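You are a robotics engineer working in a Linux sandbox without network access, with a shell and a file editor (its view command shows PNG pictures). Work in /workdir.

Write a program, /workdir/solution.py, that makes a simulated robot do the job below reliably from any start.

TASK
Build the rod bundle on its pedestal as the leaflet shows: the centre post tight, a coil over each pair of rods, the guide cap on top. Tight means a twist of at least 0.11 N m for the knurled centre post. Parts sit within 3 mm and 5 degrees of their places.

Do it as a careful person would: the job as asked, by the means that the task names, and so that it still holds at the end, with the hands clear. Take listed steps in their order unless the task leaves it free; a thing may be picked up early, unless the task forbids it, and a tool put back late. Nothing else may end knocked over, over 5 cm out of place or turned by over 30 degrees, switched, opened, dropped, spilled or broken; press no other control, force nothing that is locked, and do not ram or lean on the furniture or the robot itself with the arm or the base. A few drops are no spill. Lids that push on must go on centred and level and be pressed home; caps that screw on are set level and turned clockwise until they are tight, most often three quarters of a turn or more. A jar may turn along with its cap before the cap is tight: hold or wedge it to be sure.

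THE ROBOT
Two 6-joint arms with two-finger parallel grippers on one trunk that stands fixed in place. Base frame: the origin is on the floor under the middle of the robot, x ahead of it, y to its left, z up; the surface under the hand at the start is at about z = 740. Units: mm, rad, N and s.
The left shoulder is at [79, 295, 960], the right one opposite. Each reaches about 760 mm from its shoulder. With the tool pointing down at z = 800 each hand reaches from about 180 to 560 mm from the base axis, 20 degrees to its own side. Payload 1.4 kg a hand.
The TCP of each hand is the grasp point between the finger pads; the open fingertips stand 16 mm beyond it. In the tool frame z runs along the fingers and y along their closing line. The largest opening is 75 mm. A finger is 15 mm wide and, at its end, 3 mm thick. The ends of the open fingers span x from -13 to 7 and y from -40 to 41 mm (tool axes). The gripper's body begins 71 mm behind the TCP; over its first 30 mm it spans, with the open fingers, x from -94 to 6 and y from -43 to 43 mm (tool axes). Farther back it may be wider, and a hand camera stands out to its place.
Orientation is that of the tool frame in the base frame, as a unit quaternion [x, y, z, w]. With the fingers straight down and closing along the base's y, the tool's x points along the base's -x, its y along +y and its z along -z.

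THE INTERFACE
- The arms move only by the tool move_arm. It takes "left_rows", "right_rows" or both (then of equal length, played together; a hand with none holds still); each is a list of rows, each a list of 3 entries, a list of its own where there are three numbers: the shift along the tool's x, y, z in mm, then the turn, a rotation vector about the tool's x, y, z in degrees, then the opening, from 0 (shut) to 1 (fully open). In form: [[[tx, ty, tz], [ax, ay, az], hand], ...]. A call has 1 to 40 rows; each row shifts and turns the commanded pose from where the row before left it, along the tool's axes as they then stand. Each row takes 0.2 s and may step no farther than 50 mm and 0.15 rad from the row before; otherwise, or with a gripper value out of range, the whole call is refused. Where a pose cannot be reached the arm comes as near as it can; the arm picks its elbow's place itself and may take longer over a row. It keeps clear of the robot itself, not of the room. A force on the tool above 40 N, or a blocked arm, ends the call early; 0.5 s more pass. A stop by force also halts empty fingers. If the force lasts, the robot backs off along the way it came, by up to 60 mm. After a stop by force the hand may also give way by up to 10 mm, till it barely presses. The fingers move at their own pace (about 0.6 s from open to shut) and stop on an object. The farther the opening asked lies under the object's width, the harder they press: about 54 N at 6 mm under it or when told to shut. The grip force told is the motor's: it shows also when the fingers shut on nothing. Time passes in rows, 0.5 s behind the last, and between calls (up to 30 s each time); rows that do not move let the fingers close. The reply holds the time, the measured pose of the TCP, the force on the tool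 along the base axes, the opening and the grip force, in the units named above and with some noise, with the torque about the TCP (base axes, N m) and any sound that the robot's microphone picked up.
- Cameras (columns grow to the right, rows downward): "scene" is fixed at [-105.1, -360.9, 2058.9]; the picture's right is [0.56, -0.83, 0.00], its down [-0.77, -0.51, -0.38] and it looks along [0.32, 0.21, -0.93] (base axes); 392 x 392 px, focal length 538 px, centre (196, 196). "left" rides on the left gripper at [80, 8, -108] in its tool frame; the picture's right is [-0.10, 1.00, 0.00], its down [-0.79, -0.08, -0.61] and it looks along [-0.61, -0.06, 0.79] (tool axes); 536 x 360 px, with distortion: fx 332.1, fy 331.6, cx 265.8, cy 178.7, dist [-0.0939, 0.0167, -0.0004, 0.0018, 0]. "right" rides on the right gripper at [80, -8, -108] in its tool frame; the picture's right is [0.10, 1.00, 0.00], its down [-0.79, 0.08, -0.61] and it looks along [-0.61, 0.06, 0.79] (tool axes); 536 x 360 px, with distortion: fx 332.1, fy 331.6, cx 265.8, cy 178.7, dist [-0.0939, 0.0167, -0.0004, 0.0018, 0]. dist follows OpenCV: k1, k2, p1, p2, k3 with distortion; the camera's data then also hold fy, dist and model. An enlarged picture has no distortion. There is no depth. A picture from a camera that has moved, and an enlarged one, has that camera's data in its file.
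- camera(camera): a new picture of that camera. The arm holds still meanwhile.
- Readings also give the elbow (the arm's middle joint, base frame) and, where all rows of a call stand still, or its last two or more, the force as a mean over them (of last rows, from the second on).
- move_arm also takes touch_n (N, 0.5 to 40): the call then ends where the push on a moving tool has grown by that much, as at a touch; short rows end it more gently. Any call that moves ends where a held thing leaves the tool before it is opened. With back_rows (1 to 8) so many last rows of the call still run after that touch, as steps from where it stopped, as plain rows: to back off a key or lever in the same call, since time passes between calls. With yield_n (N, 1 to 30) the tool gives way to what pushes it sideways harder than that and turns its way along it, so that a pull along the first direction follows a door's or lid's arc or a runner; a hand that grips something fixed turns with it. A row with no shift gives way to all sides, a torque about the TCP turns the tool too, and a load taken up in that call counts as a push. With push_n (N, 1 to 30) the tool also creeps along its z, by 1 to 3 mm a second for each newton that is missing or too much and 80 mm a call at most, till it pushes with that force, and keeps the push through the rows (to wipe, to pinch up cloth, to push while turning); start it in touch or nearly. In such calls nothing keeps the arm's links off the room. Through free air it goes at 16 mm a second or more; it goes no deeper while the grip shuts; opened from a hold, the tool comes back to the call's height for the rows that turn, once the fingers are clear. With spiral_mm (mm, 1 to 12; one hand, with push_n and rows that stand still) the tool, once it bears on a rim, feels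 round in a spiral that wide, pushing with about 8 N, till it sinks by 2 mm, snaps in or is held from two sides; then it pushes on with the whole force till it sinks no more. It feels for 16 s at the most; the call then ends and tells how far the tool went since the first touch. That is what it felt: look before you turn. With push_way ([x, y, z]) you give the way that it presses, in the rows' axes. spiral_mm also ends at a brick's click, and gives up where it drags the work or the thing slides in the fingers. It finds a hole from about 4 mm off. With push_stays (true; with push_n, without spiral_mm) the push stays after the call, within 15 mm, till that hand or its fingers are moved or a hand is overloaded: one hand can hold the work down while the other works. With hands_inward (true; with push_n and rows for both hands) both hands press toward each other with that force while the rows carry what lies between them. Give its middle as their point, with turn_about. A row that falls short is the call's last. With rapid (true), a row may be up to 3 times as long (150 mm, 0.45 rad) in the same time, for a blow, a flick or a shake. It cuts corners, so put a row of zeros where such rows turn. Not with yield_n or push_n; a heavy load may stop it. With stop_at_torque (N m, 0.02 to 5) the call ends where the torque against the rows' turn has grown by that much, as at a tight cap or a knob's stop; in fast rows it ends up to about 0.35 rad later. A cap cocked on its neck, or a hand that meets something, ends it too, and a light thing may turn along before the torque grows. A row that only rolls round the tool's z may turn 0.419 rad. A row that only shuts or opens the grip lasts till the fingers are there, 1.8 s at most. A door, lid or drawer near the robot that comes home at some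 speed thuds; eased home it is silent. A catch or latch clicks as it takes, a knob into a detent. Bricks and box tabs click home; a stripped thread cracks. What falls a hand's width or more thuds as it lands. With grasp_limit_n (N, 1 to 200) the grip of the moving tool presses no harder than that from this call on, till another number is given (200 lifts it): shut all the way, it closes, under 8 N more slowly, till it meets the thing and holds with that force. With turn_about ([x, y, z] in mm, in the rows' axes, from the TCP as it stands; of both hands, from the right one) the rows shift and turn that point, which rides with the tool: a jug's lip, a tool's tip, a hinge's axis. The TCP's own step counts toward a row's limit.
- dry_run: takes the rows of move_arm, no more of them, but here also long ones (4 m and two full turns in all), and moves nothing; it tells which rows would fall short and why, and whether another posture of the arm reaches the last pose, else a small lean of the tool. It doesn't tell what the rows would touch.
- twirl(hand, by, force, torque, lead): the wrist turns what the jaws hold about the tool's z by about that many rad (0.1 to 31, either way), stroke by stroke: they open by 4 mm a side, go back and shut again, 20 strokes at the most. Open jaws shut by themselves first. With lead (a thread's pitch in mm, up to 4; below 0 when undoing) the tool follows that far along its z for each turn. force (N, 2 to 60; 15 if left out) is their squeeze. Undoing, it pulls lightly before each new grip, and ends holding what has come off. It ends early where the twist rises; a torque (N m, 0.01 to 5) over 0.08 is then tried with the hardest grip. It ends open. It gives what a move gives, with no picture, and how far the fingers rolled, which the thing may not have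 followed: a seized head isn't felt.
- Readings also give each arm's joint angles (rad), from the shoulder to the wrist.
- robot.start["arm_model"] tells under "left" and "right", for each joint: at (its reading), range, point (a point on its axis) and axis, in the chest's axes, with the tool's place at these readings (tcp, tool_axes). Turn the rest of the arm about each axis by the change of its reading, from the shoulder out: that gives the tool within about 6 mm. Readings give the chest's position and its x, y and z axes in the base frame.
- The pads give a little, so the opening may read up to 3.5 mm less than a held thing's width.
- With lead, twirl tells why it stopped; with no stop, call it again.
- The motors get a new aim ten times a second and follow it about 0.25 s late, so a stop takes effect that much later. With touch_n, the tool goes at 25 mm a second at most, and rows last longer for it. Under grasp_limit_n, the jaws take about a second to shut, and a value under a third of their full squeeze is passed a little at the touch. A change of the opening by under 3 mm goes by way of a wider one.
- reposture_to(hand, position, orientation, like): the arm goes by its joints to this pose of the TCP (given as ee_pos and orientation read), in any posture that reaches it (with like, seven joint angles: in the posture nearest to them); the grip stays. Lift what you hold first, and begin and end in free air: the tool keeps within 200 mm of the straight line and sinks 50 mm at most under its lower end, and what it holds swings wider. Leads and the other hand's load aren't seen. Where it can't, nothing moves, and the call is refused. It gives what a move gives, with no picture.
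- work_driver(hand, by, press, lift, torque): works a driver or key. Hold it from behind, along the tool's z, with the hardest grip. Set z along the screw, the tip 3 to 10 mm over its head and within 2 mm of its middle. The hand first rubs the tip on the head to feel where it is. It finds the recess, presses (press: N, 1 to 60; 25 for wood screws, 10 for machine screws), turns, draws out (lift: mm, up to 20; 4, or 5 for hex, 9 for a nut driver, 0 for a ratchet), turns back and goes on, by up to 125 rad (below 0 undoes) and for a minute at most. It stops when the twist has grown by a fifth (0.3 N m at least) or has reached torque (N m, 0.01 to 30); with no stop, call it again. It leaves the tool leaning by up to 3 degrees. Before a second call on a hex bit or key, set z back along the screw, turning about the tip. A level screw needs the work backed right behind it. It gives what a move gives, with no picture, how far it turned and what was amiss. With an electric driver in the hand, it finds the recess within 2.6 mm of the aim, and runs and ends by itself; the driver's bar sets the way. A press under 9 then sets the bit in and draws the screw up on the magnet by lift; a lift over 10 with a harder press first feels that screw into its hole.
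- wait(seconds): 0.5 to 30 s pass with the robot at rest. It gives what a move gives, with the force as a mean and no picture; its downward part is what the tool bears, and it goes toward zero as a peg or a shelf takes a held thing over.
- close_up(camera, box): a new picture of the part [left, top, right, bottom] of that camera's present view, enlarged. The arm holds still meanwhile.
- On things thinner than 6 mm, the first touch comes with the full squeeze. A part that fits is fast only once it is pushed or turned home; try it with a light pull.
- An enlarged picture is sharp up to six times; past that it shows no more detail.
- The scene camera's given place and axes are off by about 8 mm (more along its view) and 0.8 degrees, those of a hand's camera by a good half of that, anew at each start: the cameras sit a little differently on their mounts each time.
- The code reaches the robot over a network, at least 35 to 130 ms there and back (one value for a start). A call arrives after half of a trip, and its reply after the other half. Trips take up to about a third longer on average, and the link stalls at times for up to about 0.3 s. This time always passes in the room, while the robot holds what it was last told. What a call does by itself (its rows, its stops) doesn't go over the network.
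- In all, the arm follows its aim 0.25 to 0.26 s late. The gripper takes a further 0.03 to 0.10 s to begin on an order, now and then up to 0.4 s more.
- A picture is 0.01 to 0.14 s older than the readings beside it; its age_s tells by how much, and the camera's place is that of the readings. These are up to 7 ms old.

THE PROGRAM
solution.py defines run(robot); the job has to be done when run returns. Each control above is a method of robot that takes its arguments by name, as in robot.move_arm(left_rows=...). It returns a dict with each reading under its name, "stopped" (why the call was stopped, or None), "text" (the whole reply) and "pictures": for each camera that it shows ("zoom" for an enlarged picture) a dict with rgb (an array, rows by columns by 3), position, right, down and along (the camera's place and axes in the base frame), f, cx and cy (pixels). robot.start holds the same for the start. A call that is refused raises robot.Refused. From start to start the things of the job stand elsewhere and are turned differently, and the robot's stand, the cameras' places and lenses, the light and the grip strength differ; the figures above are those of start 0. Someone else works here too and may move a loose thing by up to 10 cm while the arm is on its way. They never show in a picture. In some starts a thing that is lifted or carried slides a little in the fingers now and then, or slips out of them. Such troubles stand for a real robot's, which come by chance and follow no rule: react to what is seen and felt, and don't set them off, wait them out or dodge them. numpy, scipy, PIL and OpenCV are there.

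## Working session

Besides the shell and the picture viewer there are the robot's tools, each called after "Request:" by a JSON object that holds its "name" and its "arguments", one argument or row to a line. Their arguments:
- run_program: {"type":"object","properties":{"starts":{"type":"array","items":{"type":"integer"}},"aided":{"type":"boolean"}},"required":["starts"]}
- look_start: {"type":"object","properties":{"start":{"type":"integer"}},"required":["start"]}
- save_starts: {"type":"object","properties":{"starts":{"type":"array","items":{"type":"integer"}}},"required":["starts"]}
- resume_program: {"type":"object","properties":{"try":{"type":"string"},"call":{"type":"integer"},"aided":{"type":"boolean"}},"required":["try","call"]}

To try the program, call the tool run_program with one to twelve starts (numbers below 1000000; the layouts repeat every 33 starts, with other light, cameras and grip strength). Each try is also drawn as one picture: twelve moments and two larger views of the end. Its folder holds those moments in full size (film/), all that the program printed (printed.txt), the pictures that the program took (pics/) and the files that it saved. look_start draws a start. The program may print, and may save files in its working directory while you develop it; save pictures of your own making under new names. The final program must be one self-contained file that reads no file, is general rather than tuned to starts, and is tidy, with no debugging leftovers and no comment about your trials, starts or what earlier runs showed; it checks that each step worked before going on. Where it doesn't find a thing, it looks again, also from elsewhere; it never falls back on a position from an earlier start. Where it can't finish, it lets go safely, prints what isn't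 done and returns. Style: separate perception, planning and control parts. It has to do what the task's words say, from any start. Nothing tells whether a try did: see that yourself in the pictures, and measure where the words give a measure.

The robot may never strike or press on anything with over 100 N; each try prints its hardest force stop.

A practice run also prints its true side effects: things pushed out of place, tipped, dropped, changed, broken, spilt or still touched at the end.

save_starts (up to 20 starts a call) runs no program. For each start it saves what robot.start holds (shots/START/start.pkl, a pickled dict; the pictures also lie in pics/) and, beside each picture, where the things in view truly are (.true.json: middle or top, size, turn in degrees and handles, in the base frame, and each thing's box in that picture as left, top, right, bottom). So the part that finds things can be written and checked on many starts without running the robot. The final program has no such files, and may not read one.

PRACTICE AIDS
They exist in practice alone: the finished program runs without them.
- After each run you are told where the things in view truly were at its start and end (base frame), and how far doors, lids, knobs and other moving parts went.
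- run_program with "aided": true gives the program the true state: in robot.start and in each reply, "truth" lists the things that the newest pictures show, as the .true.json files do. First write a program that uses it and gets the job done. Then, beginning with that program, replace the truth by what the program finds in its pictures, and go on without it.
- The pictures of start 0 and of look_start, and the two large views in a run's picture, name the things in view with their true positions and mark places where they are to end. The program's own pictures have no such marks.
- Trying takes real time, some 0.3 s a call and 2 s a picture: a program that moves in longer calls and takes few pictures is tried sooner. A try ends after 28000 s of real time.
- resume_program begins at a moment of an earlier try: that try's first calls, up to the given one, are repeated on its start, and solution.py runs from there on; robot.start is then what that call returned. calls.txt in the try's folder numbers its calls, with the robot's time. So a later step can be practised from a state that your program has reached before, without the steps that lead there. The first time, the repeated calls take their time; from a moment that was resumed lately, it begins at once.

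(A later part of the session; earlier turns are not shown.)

```bash
cd /workdir; sed -n 331,700p src/f_planning.py; cat src/g_control.py
```

```text
    margin = arm.kinematics.margin(q).min(0)
    good = np.flatnonzero((margin > 0.07) & (tools[:, 2, 2] < 0.1))
    spheres = hand_spheres(arm, q[:, good], opening)
    room, tight = scene.gap_to_things(spheres, [part]).min(0), gap_to_table(spheres).min(0)
    if part is not None:
        tight = np.minimum(tight, (part.distance(spheres[..., :3]) - spheres[..., 3]).min((0, 2)))
    lean = angle_between(tools[good, :3, 2], -UP)
    cost = (0.22 / margin[good]) ** 2 + 10 / np.maximum(room, 0.1) + 2 / np.maximum(tight, 0.1) + (lean / 0.8) ** 2
    costs[good] = np.where((room > 1.2) & (tight > 0.8), cost + arm.reluctance(q[-1, good]), np.inf)
    return costs[same.ravel()]


def sight_costs(scene, arm, tools, point, part=None):
    """What it costs that the camera, at each tool pose, sees a point badly or not at all."""
    cameras = tools @ arm.mount
    seen = apply(inverse(cameras), [point])[:, 0]
    ray = point + unit(cameras[:, :3, 3] - point)[:, None] * np.arange(20, 130, 6)[:, None]
    gaps = scene.gap_to_things(np.concatenate([ray, 0 * ray[..., :1]], -1), [part])
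    upward = -seen[:, 1] / seen[:, 2]
    return np.interp(upward, (0.25, 0.45, 0.5, 0.56, 0.8), (0, 1, 2, 7, 9)) + 0.4 * np.clip(6 - gaps, 0, 8)


def seating_costs(scene, arm, seat, frames, width):
    """Costs for each way to hold a part, each like turn of its seat, and each drop."""
    tools = (seat.pose @ seat.shape.alike @ frames[:, None]).reshape(-1, 4, 4)
    costs = np.stack([working_costs(scene, arm, tools, np.array([drop, seat.clear_height(drop)]), width + RELEASE)
                      + (drop / 30) ** 2 for drop in seat.drops], -1)
    good = np.isfinite(costs).any(1)
    mouth = apply(seat.pose, seat.shape.foot + UP * seat.entry)
    lever = distance(apply(tools[good], [-np.array(Kinematics.TCP)])[:, 0, :2], mouth[:2])
    costs[good] += (sight_costs(scene, arm, rise(seat.entry) @ tools[good], mouth) + (lever / 60) ** 2)[:, None]
    return costs.reshape(len(frames), len(seat.shape.alike), -1)


def all_grasps(arms, shape):
    return [Grasp(grip.cost, arm, frame, grip.width, Gripper.FULL)
            for arm in arms for grip in shape.grips for frame in grip.frames()]


def batches(grasps):
    """Grasps in groups of the same arm and width, each with its frames."""
    for arm, width in {(grasp.arm, grasp.width): None for grasp in grasps}:
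        batch = [grasp for grasp in grasps if grasp.arm is arm and grasp.width == width]
        yield arm, width, batch, np.array([grasp.frame for grasp in batch])


def that_take(scene, grasps, part):
    """Those of the grasps that can take a part as it lies, with the cost of that added."""
    found = []
    for arm, width, batch, frames in batches(grasps):
        openings = np.minimum(width + np.array([24, 16, 10]), Gripper.FULL)
        costs = np.array([working_costs(scene, arm, part.pose @ frames, np.array([0, 20, LIFT]), opening, part)
                          + 12 / (opening - width) for opening in openings])
        found += [replace(grasp, cost=grasp.cost + cost.min(), opening=openings[np.argmin(cost)])
                  for grasp, cost in zip(batch, costs.T) if np.isfinite(cost.min())]
    return found


def that_seat(scene, grasps, seat):
    """Those of the grasps that can bring a part to a seat, with the cost of that added."""
    found = []
    for arm, width, batch, frames in batches(grasps):
        costs = seating_costs(scene, arm, seat, frames, width).min((1, 2))
        found += [replace(grasp, cost=grasp.cost + cost) for grasp, cost in zip(batch, costs) if np.isfinite(cost)]
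    return found


def cheapest(grasps):
    return min(grasps, key=lambda grasp: grasp.cost, default=Grasp(np.inf, None, None, 0, 0))


def plan_seating(scene, arm, seat):
    """The held part, described in that like turn which suits the seat best; the drop; and their cost."""
    costs = seating_costs(scene, arm, seat, inverse(arm.held.pose)[None], arm.width)[0]
    best, drop = np.unravel_index(np.argmin(costs), costs.shape)
    alike = seat.shape.alike[best]
    both = np.kron(np.eye(2), alike[:3, :3])
    held = replace(arm.held, pose=arm.held.pose @ inverse(alike), cov=both @ arm.held.cov @ both.T)
    return held, seat.drops[drop], costs.min()


def free_spots(scene, shape, near):
    """Bare places on the table with room for a part, the nearest to a point first."""
    spots = scene.spots[scene.spots[:, 3] > shape.size / 2 + 12, :3]
    spots = spots[scene.gap_to_things(np.c_[spots, 0 * spots[:, 0] + shape.size / 2][:, None]) > 20]
    chosen = []
    for spot in spots[np.argsort(distance(spots, near))]:
        if len(chosen) < 14 and all(distance(spot, other) > 55 for other in chosen):
            chosen.append(spot)
    return chosen


def resting_seats(scene, shape, near):
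    """Where a part may be set down upright, to be taken anew."""
    if shape is ROD:
        return [Seat(ROD, rack, shift(place - UP * RACK.DEPTH), RACK.DEPTH) for rack in scene.loose(RACK)
                for place in RACK.PLACES
                if all(distance(rod.pose[:3, 3], apply(rack.pose, place)) > 25 for rod in scene.loose(ROD))]
    return [Seat(shape, None, shift(spot - shape.foot) @ turned) for spot in free_spots(scene, shape, near)
            for turned in resting(range(0, 180, 30) if shape is COIL else (0,))]


def plan_laying_down(scene, arm, onward=()):
    """A pose of the tool at which the held part, however it sits in the fingers, just touches a bare spot.

    If it can be, the part then lies so that one of the onward grasps can take it."""
    shape = arm.held.shape
    yaw, pitch = grid(range(-150, 181, 30), range(-40, 81, 5))
    hands = hand_down(yaw * DEG, pitch * DEG)
    parts = apply(hands, np.vstack(arm.held.pieces()))
    heights = parts.mean(1)[:, 2] - parts[..., 2].min(1)
    spots = free_spots(scene, shape, (arm.tool[:3, 3] + (280, 0, TABLE_Z)) / 2)[:8]
    if not spots:
        raise Setback("there is no bare spot on the table")
    tools = np.vstack([shift(spot - np.c_[parts.mean(1)[:, :2], parts[..., 2].min(1)]) @ hands for spot in spots])
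    costs = np.tile(heights - heights.min(), len(spots))
    low = costs < 25
    costs[low] += working_costs(scene, arm, tools[low], np.array([0, LIFT]), arm.width + RELEASE)
    costs[~low] = np.inf
    best = [i for i in np.argsort(costs)[:60] if costs[i] < costs.min() + 8]
    if not best:
        raise Setback(f"the {shape.name} can't be laid down")
    after = [min(cheapest(that_take(scene, onward, Thing(shape, tools[i] @ arm.held.pose))).cost, 60) for i in best]
    return tools[best[np.argmin(costs[best] + after)]]


def plan_delivery(scene, grasps, onward, seat):
    """The best of the grasps for a seat, and the seat to go to with it: that one or a resting place.

    Onward are all the grasps that could bring a part to the seat."""
    best = cheapest(that_seat(scene, grasps, seat)), seat
    least = cheapest(onward).cost
    if best[0].cost > cheapest(grasps).cost + least + RELAY + 5:
        onward = [grasp for grasp in onward if grasp.cost < least + 4]
        rests = [(cheapest(that_take(scene, onward, Thing(seat.shape, rest.pose))).cost + RELAY, rest)
                 for rest in resting_seats(scene, seat.shape, seat.pose[:3, 3] * (0.8, 0.5, 1))]
        for cost, rest in sorted(rests, key=lambda entry: entry[0]):
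            if cost + cheapest(grasps).cost + 2 < best[0].cost:
                first = cheapest(that_seat(scene, grasps, rest))
                if first.cost + cost < best[0].cost:
                    best = replace(first, cost=first.cost + cost), rest
    return best


def plan_fetch(scene, arms, parts, seat):
    """Which of the parts to take for a seat, and how.  The last resort is a grasp to move a part to a better spot."""
    grasps = all_grasps(arms, seat.shape)
    onward = that_seat(scene, grasps, seat)
    least = cheapest(onward).cost
    options = [(cheapest(that_take(scene, onward, part)), part) for part in parts]
    for part in parts:
        if min(grasp.cost for grasp, _ in options) > least + RELAY + 8:
            possible = that_take(scene, grasps, part)
            options.append((plan_delivery(scene, possible, onward, seat)[0], part))
            options.append((replace(cheapest(possible), cost=cheapest(possible).cost + 100), part))
    return min(options, key=lambda option: option[0].cost)


@dataclass
class Push:
    cost: float
    arm: "Arm"
    touch: np.ndarray  # the pose of the tool where the fingers meet the part
    way: np.ndarray
    length: float

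    def pose(self, along):
        return shift(along * self.way) @ self.touch


def plan_push(scene, arms, part, point, way, length):
    """The best way for shut fingers to push a part so far, along a level line through a point of it."""
    yaw, pitch, lean = grid(np.arange(0, 360, 20), np.arange(-45, 76, 15), np.arange(-45, 46, 15))
    hands = shift(point) @ hand_down(yaw * DEG, pitch * DEG) @ turn("x", lean * DEG) @ shift(-TIP)
    pushes = [Push(np.inf, None, None, way, length)]
    for arm in arms:
        tools = shift(-way * (part.shape.size + 20)) @ hands[arm.kinematics.margin(arm.kinematics.joints(hands)) > 0]
        fingers = arm.gripper.spheres(0.0)
        fingers = fingers[fingers[:, 2] > -15]
        for _ in range(12 if len(tools) else 0):
            centres = apply(tools, fingers[:, :3])
            gaps = part.distance(centres) - fingers[:, 3]
            tools = shift(np.outer(gaps.min(1), way)) @ tools
        if len(tools):
            contacts = centres[np.arange(len(tools)), gaps.argmin(1)]
            costs = (np.linalg.norm(np.cross(contacts - point, way), axis=1) / 2.5) ** 2 + 10 * abs(gaps.min(1))
            costs += working_costs(scene, arm, shift(-RUN_UP * way) @ tools, np.array([0, 20, LIFT]), 0.0, part)
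            costs += sight_costs(scene, arm, rise(20.0) @ shift(-RUN_UP * way) @ tools, part.middle, part)
            for along in np.linspace(0, length, 2 + int(length / 20))[1:]:
                good = np.flatnonzero(costs < 60)
                q = arm.kinematics.joints(shift(along * way) @ tools[good])
                free = scene.gap_to_things(hand_spheres(arm, q, 0.0), [part]) > 1
                costs[good] += np.where(free & (arm.kinematics.margin(q) > 0.05), 0, 60)
            if costs.min() < 60:
                pushes.append(Push(costs.min(), arm, tools[np.argmin(costs)], way, length))
    return min(pushes, key=lambda push: push.cost)


def plan_correction(scene, arms, seat, extra):
    """The push that a coil or the cap needs to sit well, if any.  A coil can't be pushed outward."""
    (farthest, most), part, offset = seat.shape.limits, seat.part, seat.offset
    if seat.shape is COIL:
        if abs(seat.skew) > most:
            end = apply(part.pose, (COIL.OUTER, -np.sign(seat.skew) * PAIR_HALF, 11 - COIL.HALF))
            return plan_push(scene, arms, part, end, -seat.pose[:3, 0], 22 * abs(seat.skew) + extra)
        point, back = apply(part.pose, (3, 0, 11 - COIL.HALF)), -np.maximum(offset, (0, -np.inf, 0))
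    else:
        point, back = apply(part.pose, -UP * CAP.DISC / 2), -offset
    if np.linalg.norm(offset) > farthest and np.linalg.norm(back) > 1:
        return plan_push(scene, arms, part, point, seat.pose[:3, :3] @ unit(back), np.linalg.norm(back) + extra)
    return None


def plan_freeing(scene, arms, part):
    """A push that takes a part away from what hems it in."""
    spheres, options = part.shape.spheres(part.pose), []
    for way in circle(1, (0, 0, 0), 12):
        gaps = scene.gap_to_things(carried(shift(np.outer(np.arange(0, 61, 4), way)), spheres + (0, 0, 3, 0)), [part])
        reach = min(distance(part.middle + 60 * way, arm.kinematics.base) for arm in arms)
        if gaps.min() > min(gaps[0], 0) - 2.5:
            options.append((3 * (gaps[0] - gaps.min()) - gaps[-1] + max(reach - 480, 0) / 5, way))
    pushes = [Push(np.inf, None, None, None, 0.0)]
    for cost, way in sorted(options, key=lambda option: option[0])[:6]:
        point = np.r_[part.middle[:2], max(part.middle[2], TABLE_Z + 6)]
        push = plan_push(scene, arms, part, point, way, 60.0)
        pushes.append(replace(push, cost=push.cost + cost))
    return min(pushes, key=lambda push: push.cost)


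def side_view(scene, arm, point, unlike=(), slant=0.7, ranges=(190, 240, 320)):
    """Joint angles for a look at a point, from other sides than the given ways of looking."""
    q, ways = viewpoints(scene, arm, point, ranges)
    if not len(q):
        raise Setback("no place to look from")
    eyes = (arm.kinematics.tool(q) @ arm.mount)[:, :3, 3]
    costs = (sum(8 * np.maximum(0.7 - angle_between(ways, way), 0) for way in unlike) + distance(eyes, point) / 80
             + 4 * abs(angle_between(ways, -UP) - slant) + 0.5 * distance(q, arm.joints) + arm.reluctance(q))
    return q[np.argmin(costs)]


def plan_look(scene, arms, parts, point, unlike):
    """The arm and the joint angles that show most of some fitted parts and of what they stand on."""
    options = [(np.inf, None, None)]
    for rank, arm in enumerate(arms):
        view, (q, _) = arm.reseat(arm.first_view, arm.joints), viewpoints(scene, arm, point, (190, 240, 300))
        for joints in spread_out(q, 40):
            view.camera = arm.kinematics.tool(joints) @ arm.mount
            counts = np.array([len(visible_edges(view.among([other for other in scene.things if other is not thing]),
                                                 thing.shape, thing.pose)) for thing in parts + scene.bases])
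            gain = np.sqrt(counts[:len(parts)].clip(0, 80)).mean() + min(counts[len(parts):].sum(), 150) / 35
            cost = (rank + 0.4 * distance(joints, arm.joints) + distance(view.eye, point) / 100 + arm.reluctance(joints)
                    + sum(6 * max(0.5 - angle_between(point - view.eye, way), 0) for way in unlike))
            options.append((cost - gain, arm, joints))
    _, arm, joints = min(options, key=lambda option: option[0])
    if arm is None:
        raise Setback("no place to look from")
    return arm, joints


def plan_stroke(scene, arms, post):
    """The longest clockwise turn that a hand can give the post: the arm, and its tool's poses in order."""
    strokes = []
    for arm in arms:
        for pitch in range(0, 41, 10):
            tools = post.pose @ replace(POST.grips[0], spins=range(360, -360, -STROKE_STEP), pitches=(pitch,)).frames()
            good = working_costs(scene, arm, tools, np.array([0, LIFT]), POST.LOOSE, post) < 7
            ends = np.flatnonzero(np.diff(np.r_[0, good, 0]))
            strokes += [(b - a - pitch / 5, arm, tools[a:b]) for a, b in zip(ends[::2], ends[1::2]) if b - a > 5]
    if not strokes:
        raise Setback("no hand can turn the post")
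    return max(strokes, key=lambda stroke: stroke[0])[1:]


# =====================================================================================
# Control
# =====================================================================================
class Stopped(Setback):
    """The robot ended a move early."""


class Arm:
    """One arm with its hand and camera.  Poses are the true ones, as far as the calibration knows them."""

    FRICTION = np.array([0.15, 0.45, 0.2, 0.25, 0.2, 0.15]) * DEG  # how far each motor trails its command
    BACKLASH = np.array([0.15, 0.03, 0.0, 0.02, 0.06, 0.07]) * DEG  # how far each link trails its motor
    STIFFNESS = np.array([80, 80, 80, 10, 10, 10]) * 1000.0         # N mm per rad

    def __init__(self, robot, side):
        self.robot, self.side = robot, side
        self.kinematics = Kinematics(side)
        self.motors, self.slack, self.lead, self.brace = None, np.zeros(6), np.zeros(6), np.zeros(6)
        self.read(robot.start)
        self.wanted = self.goal = self.joints
        self.shunned = []  # postures in which the present step has had a setback
        self.first_view = View(robot.start["pictures"][side], None)
        self.given_mount = inverse(self.kinematics.ideal_tool(self.motors)) @ camera_pose(robot.start["pictures"][side])
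        self.mount = self.given_mount
        self.gripper = Gripper(self.mount[:3, 3])
        self.opening = self.width
        self.palette = self.held = None
        self.gripped = 0.0  # the opening at which the held thing was taken
        self.bearing = 0.0  # the weight that hangs in the hand

    # ---- readings
    def read(self, reply):
        angles = np.delete(reply[self.side + "_joint angles"], 2)
        self.read_motors(pose(self.kinematics.ideal_tool(angles)[:3, :3], reply[self.side + "_ee_pos"]))
        self.width = reply[self.side + "_grip_width"]
        self.force = np.array(reply[self.side + "_wrist_force"])
        self.moment = np.array(reply[self.side + "_moment"])

    def read_motors(self, reading):
        motors = self.kinematics.ideal_joints(reading)
        if self.motors is not None:
            self.slack = np.clip(self.slack + self.motors - motors, -self.BACKLASH, self.BACKLASH)
        self.motors = motors

    @property
    def joints(self):
        return self.motors + self.slack

    @property
    def tool(self):
        return self.kinematics.tool(self.joints)

    @property
    def load(self):
        """The held thing in the world's frame."""
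        return replace(self.held, pose=self.tool @ self.held.pose)

    @property
    def holds(self):
        """Whether the fingers still have what they took."""
        return self.held is not None and self.width > 0.6 * self.gripped

    def reluctance(self, q):
        """The cost of going back to where things went wrong."""
        return sum(6 * np.exp(-(distance(q, old) / 0.35) ** 2) for old in self.shunned)

    def raised(self, swing, yaw=0.0, pitch=15 * DEG, radius=260.0, height=290.0):
        """Joint angles for the hand high over the table; swing and yaw count toward the other arm."""
        kinematics = self.kinematics
        place = kinematics.base * (1, 1, 0) + (radius, 0, TABLE_Z + height)
        q = kinematics.ideal_joints(shift(place) @ hand_down(kinematics.sign * yaw, pitch))
        return q + np.eye(6)[0] * swing

    # ---- pictures
    def look(self, point=None, mm=None):
        """A picture of the whole view, or of so many mm around a point, with the hand masked out."""
        focal, size = self.first_view.focal, np.array(self.first_view.hidden.shape[::-1])
        box = np.r_[0, 0, size]
        if point is not None:
            local = apply(inverse(self.tool @ self.mount), point)
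            flat = local[:2] / max(local[2], 1)
            centre = flat * (1 - 0.08 * min(flat @ flat, 1)) * focal + self.first_view.centre
            half = np.clip(mm * focal / max(local[2], 1) / size[1], 1 / 6, 1) * size / 2
            centre = np.clip(centre, half, size - half)
            box = np.r_[centre - half, centre + half]
        picture = self.robot.close_up(camera=self.side, box=[int(round(b)) for b in box])["pictures"]["zoom"]
        self.read_motors(camera_pose(picture) @ inverse(self.given_mount))
        return self.reseat(View(picture, None), self.joints)

    def reseat(self, view, joints):
        """A view of this hand's camera, placed by the present calibration."""
        view, tool = copy(view), self.kinematics.tool(joints)
        view.camera, view.hidden = tool @ self.mount, 0 * view.hidden
        return view.without([apply(tool, piece) for piece in self.gripper.pieces(self.width)])

    # ---- moves
    def anchor(self):
        """Takes up what the arm is off its aim, so that the next move is reckoned from where it is."""
        self.wanted = self.joints

    def send(self, rows, may_stop=False, **options):
        for first in range(0, len(rows), 40):
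            try:
                reply = self.robot.move_arm(**{self.side + "_rows": rows[first:first + 40]}, **options)
            except self.robot.Refused as refusal:
                raise Setback(f"a move was refused: {refusal}")
            self.read(reply)
            if reply["stopped"] or "short by" in reply["text"]:
                self.wanted, self.lead = self.joints, np.zeros(6)
                if may_stop:
                    return reply
                raise Stopped(reply["stopped"] or "a pose was out of reach")
        return reply

    def sag(self, q):
        """How far the soft joints give under the weight in the hand."""
        if not self.bearing:
            return np.zeros(6)
        heights = apply(self.kinematics.ideal_tool(q + 1e-4 * np.eye(7, 6)), [self.held.middle])[:, 0, 2]
        return self.bearing * (heights[:6] - heights[6]) / 1e-4 / self.STIFFNESS

    def rows(self, path, rest=0, pace=1):
        """Rows for a path of joint angles.  Each joint is led by what friction, backlash and load hold it back."""
        commands = [self.wanted + self.lead + self.brace]
        for q in path:
            most = self.FRICTION + self.BACKLASH
            self.lead, self.wanted, self.brace = np.clip(self.lead + 2 * (q - self.wanted), -most, most), q, self.sag(q)
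            commands.extend(joint_line(self.kinematics, commands[-1], q + self.lead + self.brace, 48 * pace, 0.145 * pace))
        tools = self.kinematics.ideal_tool(np.array(commands + commands[-1:] * rest))
        return [[move[:3].tolist(), (move[3:] / DEG).tolist(), float(np.clip(self.opening / Gripper.FULL, 0, 1))]
                for move in untwist(inverse(tools[:-1]) @ tools[1:])]

    def follow(self, path, rest=0, **options):
        return self.send(self.rows(path, rest, 3 if options.get("rapid") else 1), **options)

    def travel(self, scene, goal, opening=None):
        """Goes to joint angles by a free route.  The fingers may take another opening once they have room."""
        self.goal = goal
        self.anchor()
        height = height_to_clear(scene, self, self.width if opening is None else opening)
        if height:
            self.straight(rise(height) @ self.tool)
            self.anchor()
        self.opening = self.opening if opening is None else opening
        path = [self.wanted]
        for leg in plan_route(scene, self, goal):
            for q in leg[::-1][::2][::-1]:
                path.extend(joint_line(self.kinematics, path[-1], q, 44 if self.held is None else 36, 0.14))
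            path.append(path[-1])
        try:
            self.follow(path[1:])
        except Stopped:
            reached = int(np.argmin(distance(path, self.joints)))
            self.follow(path[max(reached - 4, 0):max(reached, 1)][::-1], may_stop=True)
            raise

    def straight(self, goal, step=10.0, **options):
        """Moves the tool in a straight line from where it was last sent."""
        return self.follow(tool_line(self.kinematics, self.kinematics.tool(self.wanted), goal, step), **options)

    def settle(self, goal, tolerance=1.0, point=(0, 0, 0), tries=4):
        """Corrects until a point of the tool's frame is so near its place at the goal; gives what is left."""
        for attempt in range(tries + 1):
            miss = distance(apply(self.tool, point), apply(goal, point))
            if miss < tolerance or attempt == tries:
                return miss
            self.anchor()
            self.straight(goal, 4.0)

    def peck(self, aim):
        """Brings the held thing down from a little above a pose of the tool, and presses it down lightly."""
        depth, force = self.held.shape.peck
        start, above = self.kinematics.tool(self.wanted), rise(12.0) @ aim
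        corners = [start, above, rise(-depth) @ aim]
        if start[2, 3] < above[2, 3] - 3:
            corners.insert(1, rise(above[2, 3] - start[2, 3]) @ start)
        self.bearing = self.held.shape.weight
        rows = self.rows(np.vstack([tool_line(self.kinematics, a, b, 4.1 if b is corners[-1] else 8.1)
                                    for a, b in zip(corners, corners[1:])]))
        self.bearing -= force
        self.send(rows + self.rows([self.wanted]))

    def relax(self):
        """Stops pressing on, or bearing, what the hand touches."""
        self.bearing = 0.0
        self.follow([self.joints])

    def set_opening(self, opening, **options):
        self.opening = float(opening)
        self.follow([], rest=1, **options)
```

```bash
cd /workdir; sed -n 1,340p src/h_job.py
```

```text
# =====================================================================================
# The job
# =====================================================================================
class Unfinished(Exception):
    """A step failed for good."""


class Job:
    TIGHT = 0.25  # N m; well over the twist asked, as the reading includes the wrist's friction
    PECKS = 9
    PARK = {"left": -0.25, "right": -0.5}  # swing of each arm at rest
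    TRIES = 7
    # Swing, yaw and pitch in degrees, radius and height of the poses from which a hand surveys its side.
    SURVEY = ((0, 50, 10, 300, 290), (30, 25, 20, 340, 260), (30, -75, 10, 260, 260), (0, -100, 0, 340, 260),
              (0, -50, 10, 260, 260))

    def __init__(self, robot):
        self.arms = [Arm(robot, "left"), Arm(robot, "right")]
        self.scene = Scene()
        self.pedestal = None
        self.seats = {}  # the seats of each kind of part
        self.last_place = np.array([400.0, 0.0, TABLE_Z])
        self.ways = []  # the ways of looking that were tried for the present step
        self.sweeps = {arm: 0 for arm in self.arms}

    def park(self, arm):
        goal = arm.raised(self.PARK[arm.side])
        if abs(arm.joints - goal).max() > 0.1:
            arm.travel(self.scene, goal)

    def nearest(self, point):
        """The arms, the nearest to a point first."""
        return sorted(self.arms, key=lambda arm: distance(arm.kinematics.base, point))

    def take_over(self, arm):
        """Clears the way for one arm."""
        for other in self.arms:
            if other is not arm:
                self.park(other)

    # ---- getting to know the table
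    def survey_poses(self, arm):
        """Joint angles high over one side of the table, a little different each time."""
        aside = (0, 14, -14, 28)[self.sweeps[arm] % 4]
        self.sweeps[arm] += 1
        q = np.array([arm.raised((swing + aside) * DEG, yaw * DEG, pitch * DEG, radius, height)
                      for swing, yaw, pitch, radius, height in self.SURVEY])
        return q[hand_clearance(self.scene, arm, q, Gripper.FULL) > 15]

    def sweep(self, arm):
        """Wide pictures from high up, each with its joint angles."""
        self.take_over(arm)
        shots = []
        for joints in self.survey_poses(arm):
            arm.travel(self.scene, joints, Gripper.FULL)
            shots.append((arm.look(), arm.joints))
        return shots

    def find_fingers(self, arm, shots):
        """Corrects the place of the camera on the hand by where it sees the fingers."""
        steady = copy(shots[0][0])
        steady.image = np.mean([view.image for view, _ in shots], axis=0)
        steady.camera, steady.hidden = arm.mount, 0 * steady.hidden
        fingers = find_fingertips(steady, arm.width)
        note("fingers", fingers.score, fingers.pose[:3, 3])
        if fingers.score < 0.5:
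            raise Setback(f"the {arm.side} camera doesn't show its fingers")
        arm.mount = inverse(fingers.pose) @ arm.mount

    def sight_pedestal(self, arm, view, joints, place, floors):
        seen = recognise(view, arm.palette.masks(view)["cream"], PEDESTAL, place, PEDESTAL.postures, floors, 2)
        if seen is None or seen.score < 0.7 or len(visible_edges(view, PEDESTAL, seen.pose)) < 110:
            return []
        return [Sighting(arm.kinematics, joints, replace(seen, pose=arm.mount @ inverse(view.camera) @ seen.pose))]

    def wide_views(self, shots):
        views = [(arm, arm.reseat(view, joints)) for arm in shots for view, joints in shots[arm]]
        return [(view, arm.palette.masks(view)) for arm, view in views]

    def take_stock(self, shots):
        """Lists the things that the wide pictures of both arms show."""
        views = self.wide_views(shots)
        self.scene.bounds, self.scene.spots = table_bounds(views), bare_spots(views)
        self.scene.things = [self.pedestal, find_leaflet(views)]
        for shape in (COLLAR, POST, CAP, COIL):
            update_stock(self.scene, views, shape)
        rack = spot_rack(self.scene, views)
        if merit(rack) < 15:
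            raise Setback("the rack isn't seen")
        self.scene.things += [rack, *racked_rods(rack)]

    def prepare(self):
        shots, sightings = {}, []
        for arm in self.arms:
            arm.set_opening(Gripper.FULL)
            shots[arm] = self.sweep(arm)
            arm.palette = Palette([view for view, _ in shots[arm]])
            self.find_fingers(arm, shots[arm])
            for view, joints in shots[arm]:
                view = arm.reseat(view, joints)
                for place in blob_places(view, arm.palette.masks(view)["cream"], PEDESTAL):
                    sightings += self.sight_pedestal(arm, view, joints, place, TABLE_Z + np.arange(-45, 46, 15))
        if not sightings:
            raise Setback("the pedestal isn't seen")
        self.pedestal = calibrate(sightings)
        self.take_stock(shots)
        for arm in self.arms[::-1]:
            self.take_over(arm)
            centre = self.pedestal.pose[:3, 3]
            options, _ = viewpoints(self.scene, arm, centre, (230, 280, 330), gap=38)
            for q in spread_out(options, 7):
                arm.travel(self.scene, q)
                view = arm.look(centre, 230)
                sightings += self.sight_pedestal(arm, view, arm.joints, centre, TABLE_Z + np.arange(-15, 16, 15))
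            self.pedestal = calibrate(sightings)
            note("calibrated", arm.side, len(sightings), self.pedestal)
            if sum(sighting.kinematics is arm.kinematics for sighting in sightings) < 4 or self.pedestal.score < 0.4:
                raise Setback(f"the {arm.side} camera's views of the pedestal don't agree")
        self.take_stock(shots)

    def lookouts(self, everywhere):
        """Arms and joint angles to search from: around the place of the last work, then maybe all over the table."""
        arms = self.nearest(self.last_place)
        spot = np.r_[self.last_place[:2], TABLE_Z]
        for _ in range(3):
            yield arms[0], side_view(self.scene, arms[0], spot, self.ways, 0.3, (300, 380))
            self.ways.append(spot - (arms[0].tool @ arms[0].mount)[:3, 3])
        for arm in arms if everywhere else ():
            for joints in self.survey_poses(arm):
                yield arm, joints

    def search(self, shape):
        """Looks over the table until all parts of a kind are known."""
        views = []
        for arm, joints in self.lookouts(shape is not ROD or not self.scene.loose(ROD)):
            self.take_over(arm)
            arm.travel(self.scene, joints, Gripper.FULL)
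            view = arm.look()
            note("search", view)
            views = [(view, arm.palette.masks(view))] + views[:2]
            if shape is not ROD:
                update_stock(self.scene, views[:1], shape, upset=True)
            elif len(views) > 1:
                update_rods(self.scene, views)
            if self.scene.missing(shape) <= 0:
                return

    # ---- close looks
    def among(self, view, target=None):
        """A view with all that may hide a thing in it."""
        loads = [arm.load for arm in self.arms if arm.held is not None and arm.held is not target]
        return view.among([thing for thing in self.scene.things + loads if thing is not target])

    def see(self, view, thing, mm=1.5, degrees=1.0):
        """A known thing as a view shows it."""
        seen = refit(self.among(view, thing), thing, mm, degrees)
        note("see", self.among(view, thing), seen, (replace(thing),), untwist(inverse(thing.pose) @ seen.pose))
        return seen

    def aligned(self, view, *others):
        """A view with its camera put right by the pedestal, the collar and others, as far as it shows them."""
        view = copy(view)
        for base in [*self.scene.bases, *others]:
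            seen = self.see(view, base, 1.5, 0.4)
            if seen.score > 0.6 and seen.found > 35:
                view.camera, view.exact = base.pose @ inverse(seen.pose) @ view.camera, True
        return view

    def look_aside(self, arm, point, unlike, mm, *view_options):
        """A picture of a point from a side that is new for this step."""
        self.take_over(arm)
        arm.travel(self.scene, side_view(self.scene, arm, point, [*unlike, *self.ways], *view_options), Gripper.FULL)
        view = arm.look(point, mm)
        self.ways.append(point - view.eye)
        return view

    def close_look(self, arm, part, unlike=()):
        """A view of a part, with what stands in front of it hidden, and its masks."""
        view = self.scene.unhidden(self.look_aside(arm, part.middle, unlike, 60 + 1.3 * part.shape.size), part)
        return view, arm.palette.masks(view)

    def inspect_rack(self, arm, rack, unlike):
        view = self.look_aside(arm, rack.middle + 45 * UP, unlike, 350, 0.5, (230, 280))
        seen = find_rack(self.scene, view, arm.palette.masks(view), rack.middle, self.scene.places_taken(rack))
        note("rack", view, seen, (replace(rack),))
        if seen.score < 0.72 or seen.found < 40:
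            raise Setback("the rack isn't seen clearly")
        self.scene.move_rack(rack, seen)

    def inspect_stray(self, arm, rod, unlike):
        """How a rod lies that isn't in the rack, from two sides."""
        views = [self.close_look(arm, rod, unlike) for _ in range(2)]
        known = [other for other in self.scene.things if other.shape is ROD and other is not rod]
        fits = [trace_rod(self.scene, pair, pixel) for pair in (views, views[::-1])
                for pixel in stray_noses(self.scene, *pair[0], known)[:2]]
        seen = max(fits or [Thing(ROD, rod.pose)], key=lambda fit: merit(fit) - distance(fit.middle, rod.middle) / 5)
        note("stray1", views[0][0], seen, (views, replace(rod)))
        note("stray2", views[1][0], seen)
        return seen

    def inspect_part(self, arm, part, unlike):
        """How a part lies; if one look leaves that open, from two sides."""
        shape = part.shape
        view, masks = first = self.close_look(arm, part, unlike)
        seen = refit_nearby(view, part, 1.5, 1.5)
        note("inspect", view, seen, (replace(part),))
        for postures in (shape.postures, shape.upsets):
            if seen.score < 0.88 and len(postures):
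                other = recognise(view, masks[shape.colour], shape, part.middle, postures, self.scene.floors(shape, part.middle))
                seen = max(seen, other or seen, key=merit)
                note("inspect", view, seen)
        if seen.score < 0.85 and masks[shape.colour].any():
            part.pose = seen.pose if seen.score > 0.5 else part.pose
            views = [first, self.close_look(arm, part)]
            fits = [fit_in_all([view for view, _ in views], seen)]
            if fits[0].score < 0.85:
                fits.append(recognise_anyhow(views, shape, seen.middle) or fits[0])
            seen = max(fits, key=merit)
            note("inspect1", views[0][0], seen)
            note("inspect2", views[1][0], seen)
        return seen

    def inspect(self, arm, part, unlike):
        """Finds out from close by how a part lies.  For a rod in the rack, the rack tells that."""
        holder = self.scene.holder(part)
        if holder is not part:
            return self.inspect_rack(arm, holder, unlike)
        seen = (self.inspect_stray if part.shape is ROD else self.inspect_part)(arm, part, unlike)
        if seen.score < 0.5:
            self.scene.forget(part)
            raise Setback(f"the {part.shape.name} isn't where it was")
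        part.pose, part.cov, part.score, part.inspected = seen.pose, seen.cov, seen.score, True

    def check_hold(self, arm, view):
        """Measures how the part sits in the hand."""
        if not arm.holds:
            raise Setback(f"the {arm.held.shape.name} slipped out of the fingers")
        before = arm.held
        arm.held = fit_held(self.among(view, arm.held), arm.palette.masks(view), arm.tool, arm.held)
        note("held", self.among(view, arm.held), arm.load, (arm.tool, before), untwist(shift(-PAD) @ arm.held.pose @ inverse(before.pose) @ shift(PAD)))

    def confirm(self, view, seat):
        """Brings the pose of a part up to date, if the view shows it in its seat."""
        part = seat.part
        seen = refit(self.among(view, part), part, 0.2, 0.2)
        note("confirm", self.among(view, part), seen, untwist(inverse(seat.pose) @ seen.pose), float(np.sqrt(seen.cov[5, 5]) / DEG), view.exact)
        in_place = seen.tilt < 4 * DEG and abs(seat.height(seen)) < 2.5 and distance(seen.pose[:3, 3], seat.pose[:3, 3]) < 5
        if in_place and seen.score > 0.6 and seen.found > 20 and (view.exact or not part.shape.limits):
            part.pose, part.cov, part.score = seen.pose, seen.cov, seen.score

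    def review(self, seats, arm=None):
        """Looks from several sides until it is known how each part sits; gives the seats where none is seen."""
        ways = []
        while len(ways) < 4 + len(seats) and not all(seat.measured for seat in seats):
            parts = [seat.part for seat in seats if not seat.measured]
            point = (np.mean([part.middle for part in parts], axis=0) + seats[0].base.middle) / 2
            arms = sorted(self.nearest(point), key=lambda other: other is not arm)
            arm, joints = plan_look(self.scene, arms, parts, point, ways)
            self.take_over(arm)
            arm.travel(self.scene, joints)
            view = self.aligned(arm.look(point, 190))
            ways.append(point - view.eye)
            for seat in seats:
                self.confirm(view, seat)
        return [seat for seat in seats if not seat.part.score]

    # ---- taking a part
    def choose(self, seat):
        """The loose part that is best taken for a seat, seen from close by, and the way to take it."""
        shape, scene = seat.shape, self.scene
        if scene.missing(shape) > 0:
            self.search(shape)
        if not scene.loose(shape):
            raise Setback(f"no {shape.name} is to be seen")
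        while True:
            parts = sorted(scene.loose(shape), key=lambda part: scene.holder(part) is not part)
            grasp, part = plan_fetch(scene, self.arms, parts, seat)
            self.last_place = part.middle
            if part.inspected:
                break
            eyes = [(rise(LIFT) @ part.pose @ grasp.frame @ grasp.arm.mount)[:3, 3]] if grasp.arm else []
            self.inspect(grasp.arm or self.nearest(part.middle)[0], part, [part.middle - eye for eye in eyes])
        if grasp.arm is None and scene.holder(part) is part:
            self.push(plan_freeing(scene, self.arms, part), part)
            scene.things.remove(part)
        if grasp.arm is None:
            raise Setback(f"the {shape.name} can't be taken as it lies")
        return grasp, part

    def push(self, push, part):
        """Pushes a part with shut fingers, aiming by a look from just above."""
        arm = push.arm
        if arm is None:
            raise Setback(f"the {part.shape.name} is out of the fingers' reach")
        self.take_over(arm)
        note("push", arm.side, push.cost, push.way, push.length, push.touch[:3, 2], push.touch[:3, 0])
        arm.travel(self.scene, arm.kinematics.joints(rise(LIFT) @ push.pose(-RUN_UP)), 0.0)
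        arm.anchor()
        arm.straight(rise(20.0) @ push.pose(-RUN_UP), rest=2)
        view = arm.look(part.middle, 150)
        drift = view.camera @ inverse(self.aligned(view, part).camera)
        push = replace(push, touch=shift(apply(drift, part.middle) - part.middle) @ push.touch)
        arm.straight(push.pose(-RUN_UP), 6.0)
        arm.settle(push.pose(-RUN_UP), 1.0, TIP, 2)
        arm.straight(push.pose(push.length), max(2.0, push.length / 8))
        arm.settle(push.pose(push.length), 1.2, TIP, 1)
        note("pushed", apply(arm.tool, TIP) - apply(push.pose(push.length), TIP), arm.force)
        arm.anchor()
        arm.straight(push.pose(push.length - RUN_UP - 2), 4.0)
        arm.straight(rise(LIFT) @ arm.tool)

    def take(self, grasp, part):
        arm, shape = grasp.arm, part.shape
        self.take_over(arm)
        note("grasp", grasp, part)
        arm.travel(self.scene, arm.kinematics.joints(rise(LIFT) @ part.pose @ grasp.frame), grasp.opening)
        view = self.among(arm.look(part.middle, 30 + shape.size), part)
        seen = refit_nearby(view, part, 1.5, 1.0)
        note("above", view, seen, (replace(part),), untwist(inverse(part.pose) @ seen.pose))
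        if seen.score < (0.5 if self.scene.letdowns(part) else 0.72):
            self.scene.distrust(part)
            raise Setback(f"the {shape.name} isn't seen where it was")
        part.pose, part.cov, part.inspected = seen.pose, seen.cov, False
        goal = part.pose @ grasp.frame
        arm.anchor()
        arm.straight(rise(20.0) @ goal)
        arm.straight(goal, 6.0)
        miss = arm.settle(goal, 2.0, PAD, 2)
        if shape is ROD and part.tilt > 80 * DEG:
            arm.straight(rise(-5.0) @ arm.kinematics.tool(arm.wanted))
        arm.set_opening(0, grasp_limit_n=200)
        note("closed", miss, arm.width, untwist(inverse(goal) @ arm.tool))
        if abs(arm.width + 1 - grasp.width) > 3:
            arm.set_opening(grasp.opening)
            raise Setback(f"the fingers missed the {shape.name}")
        self.scene.things.remove(part)
        arm.held, arm.gripped = pinched(shape, inverse(arm.tool) @ part.pose, grasp.frame), arm.width
        arm.relax()
```

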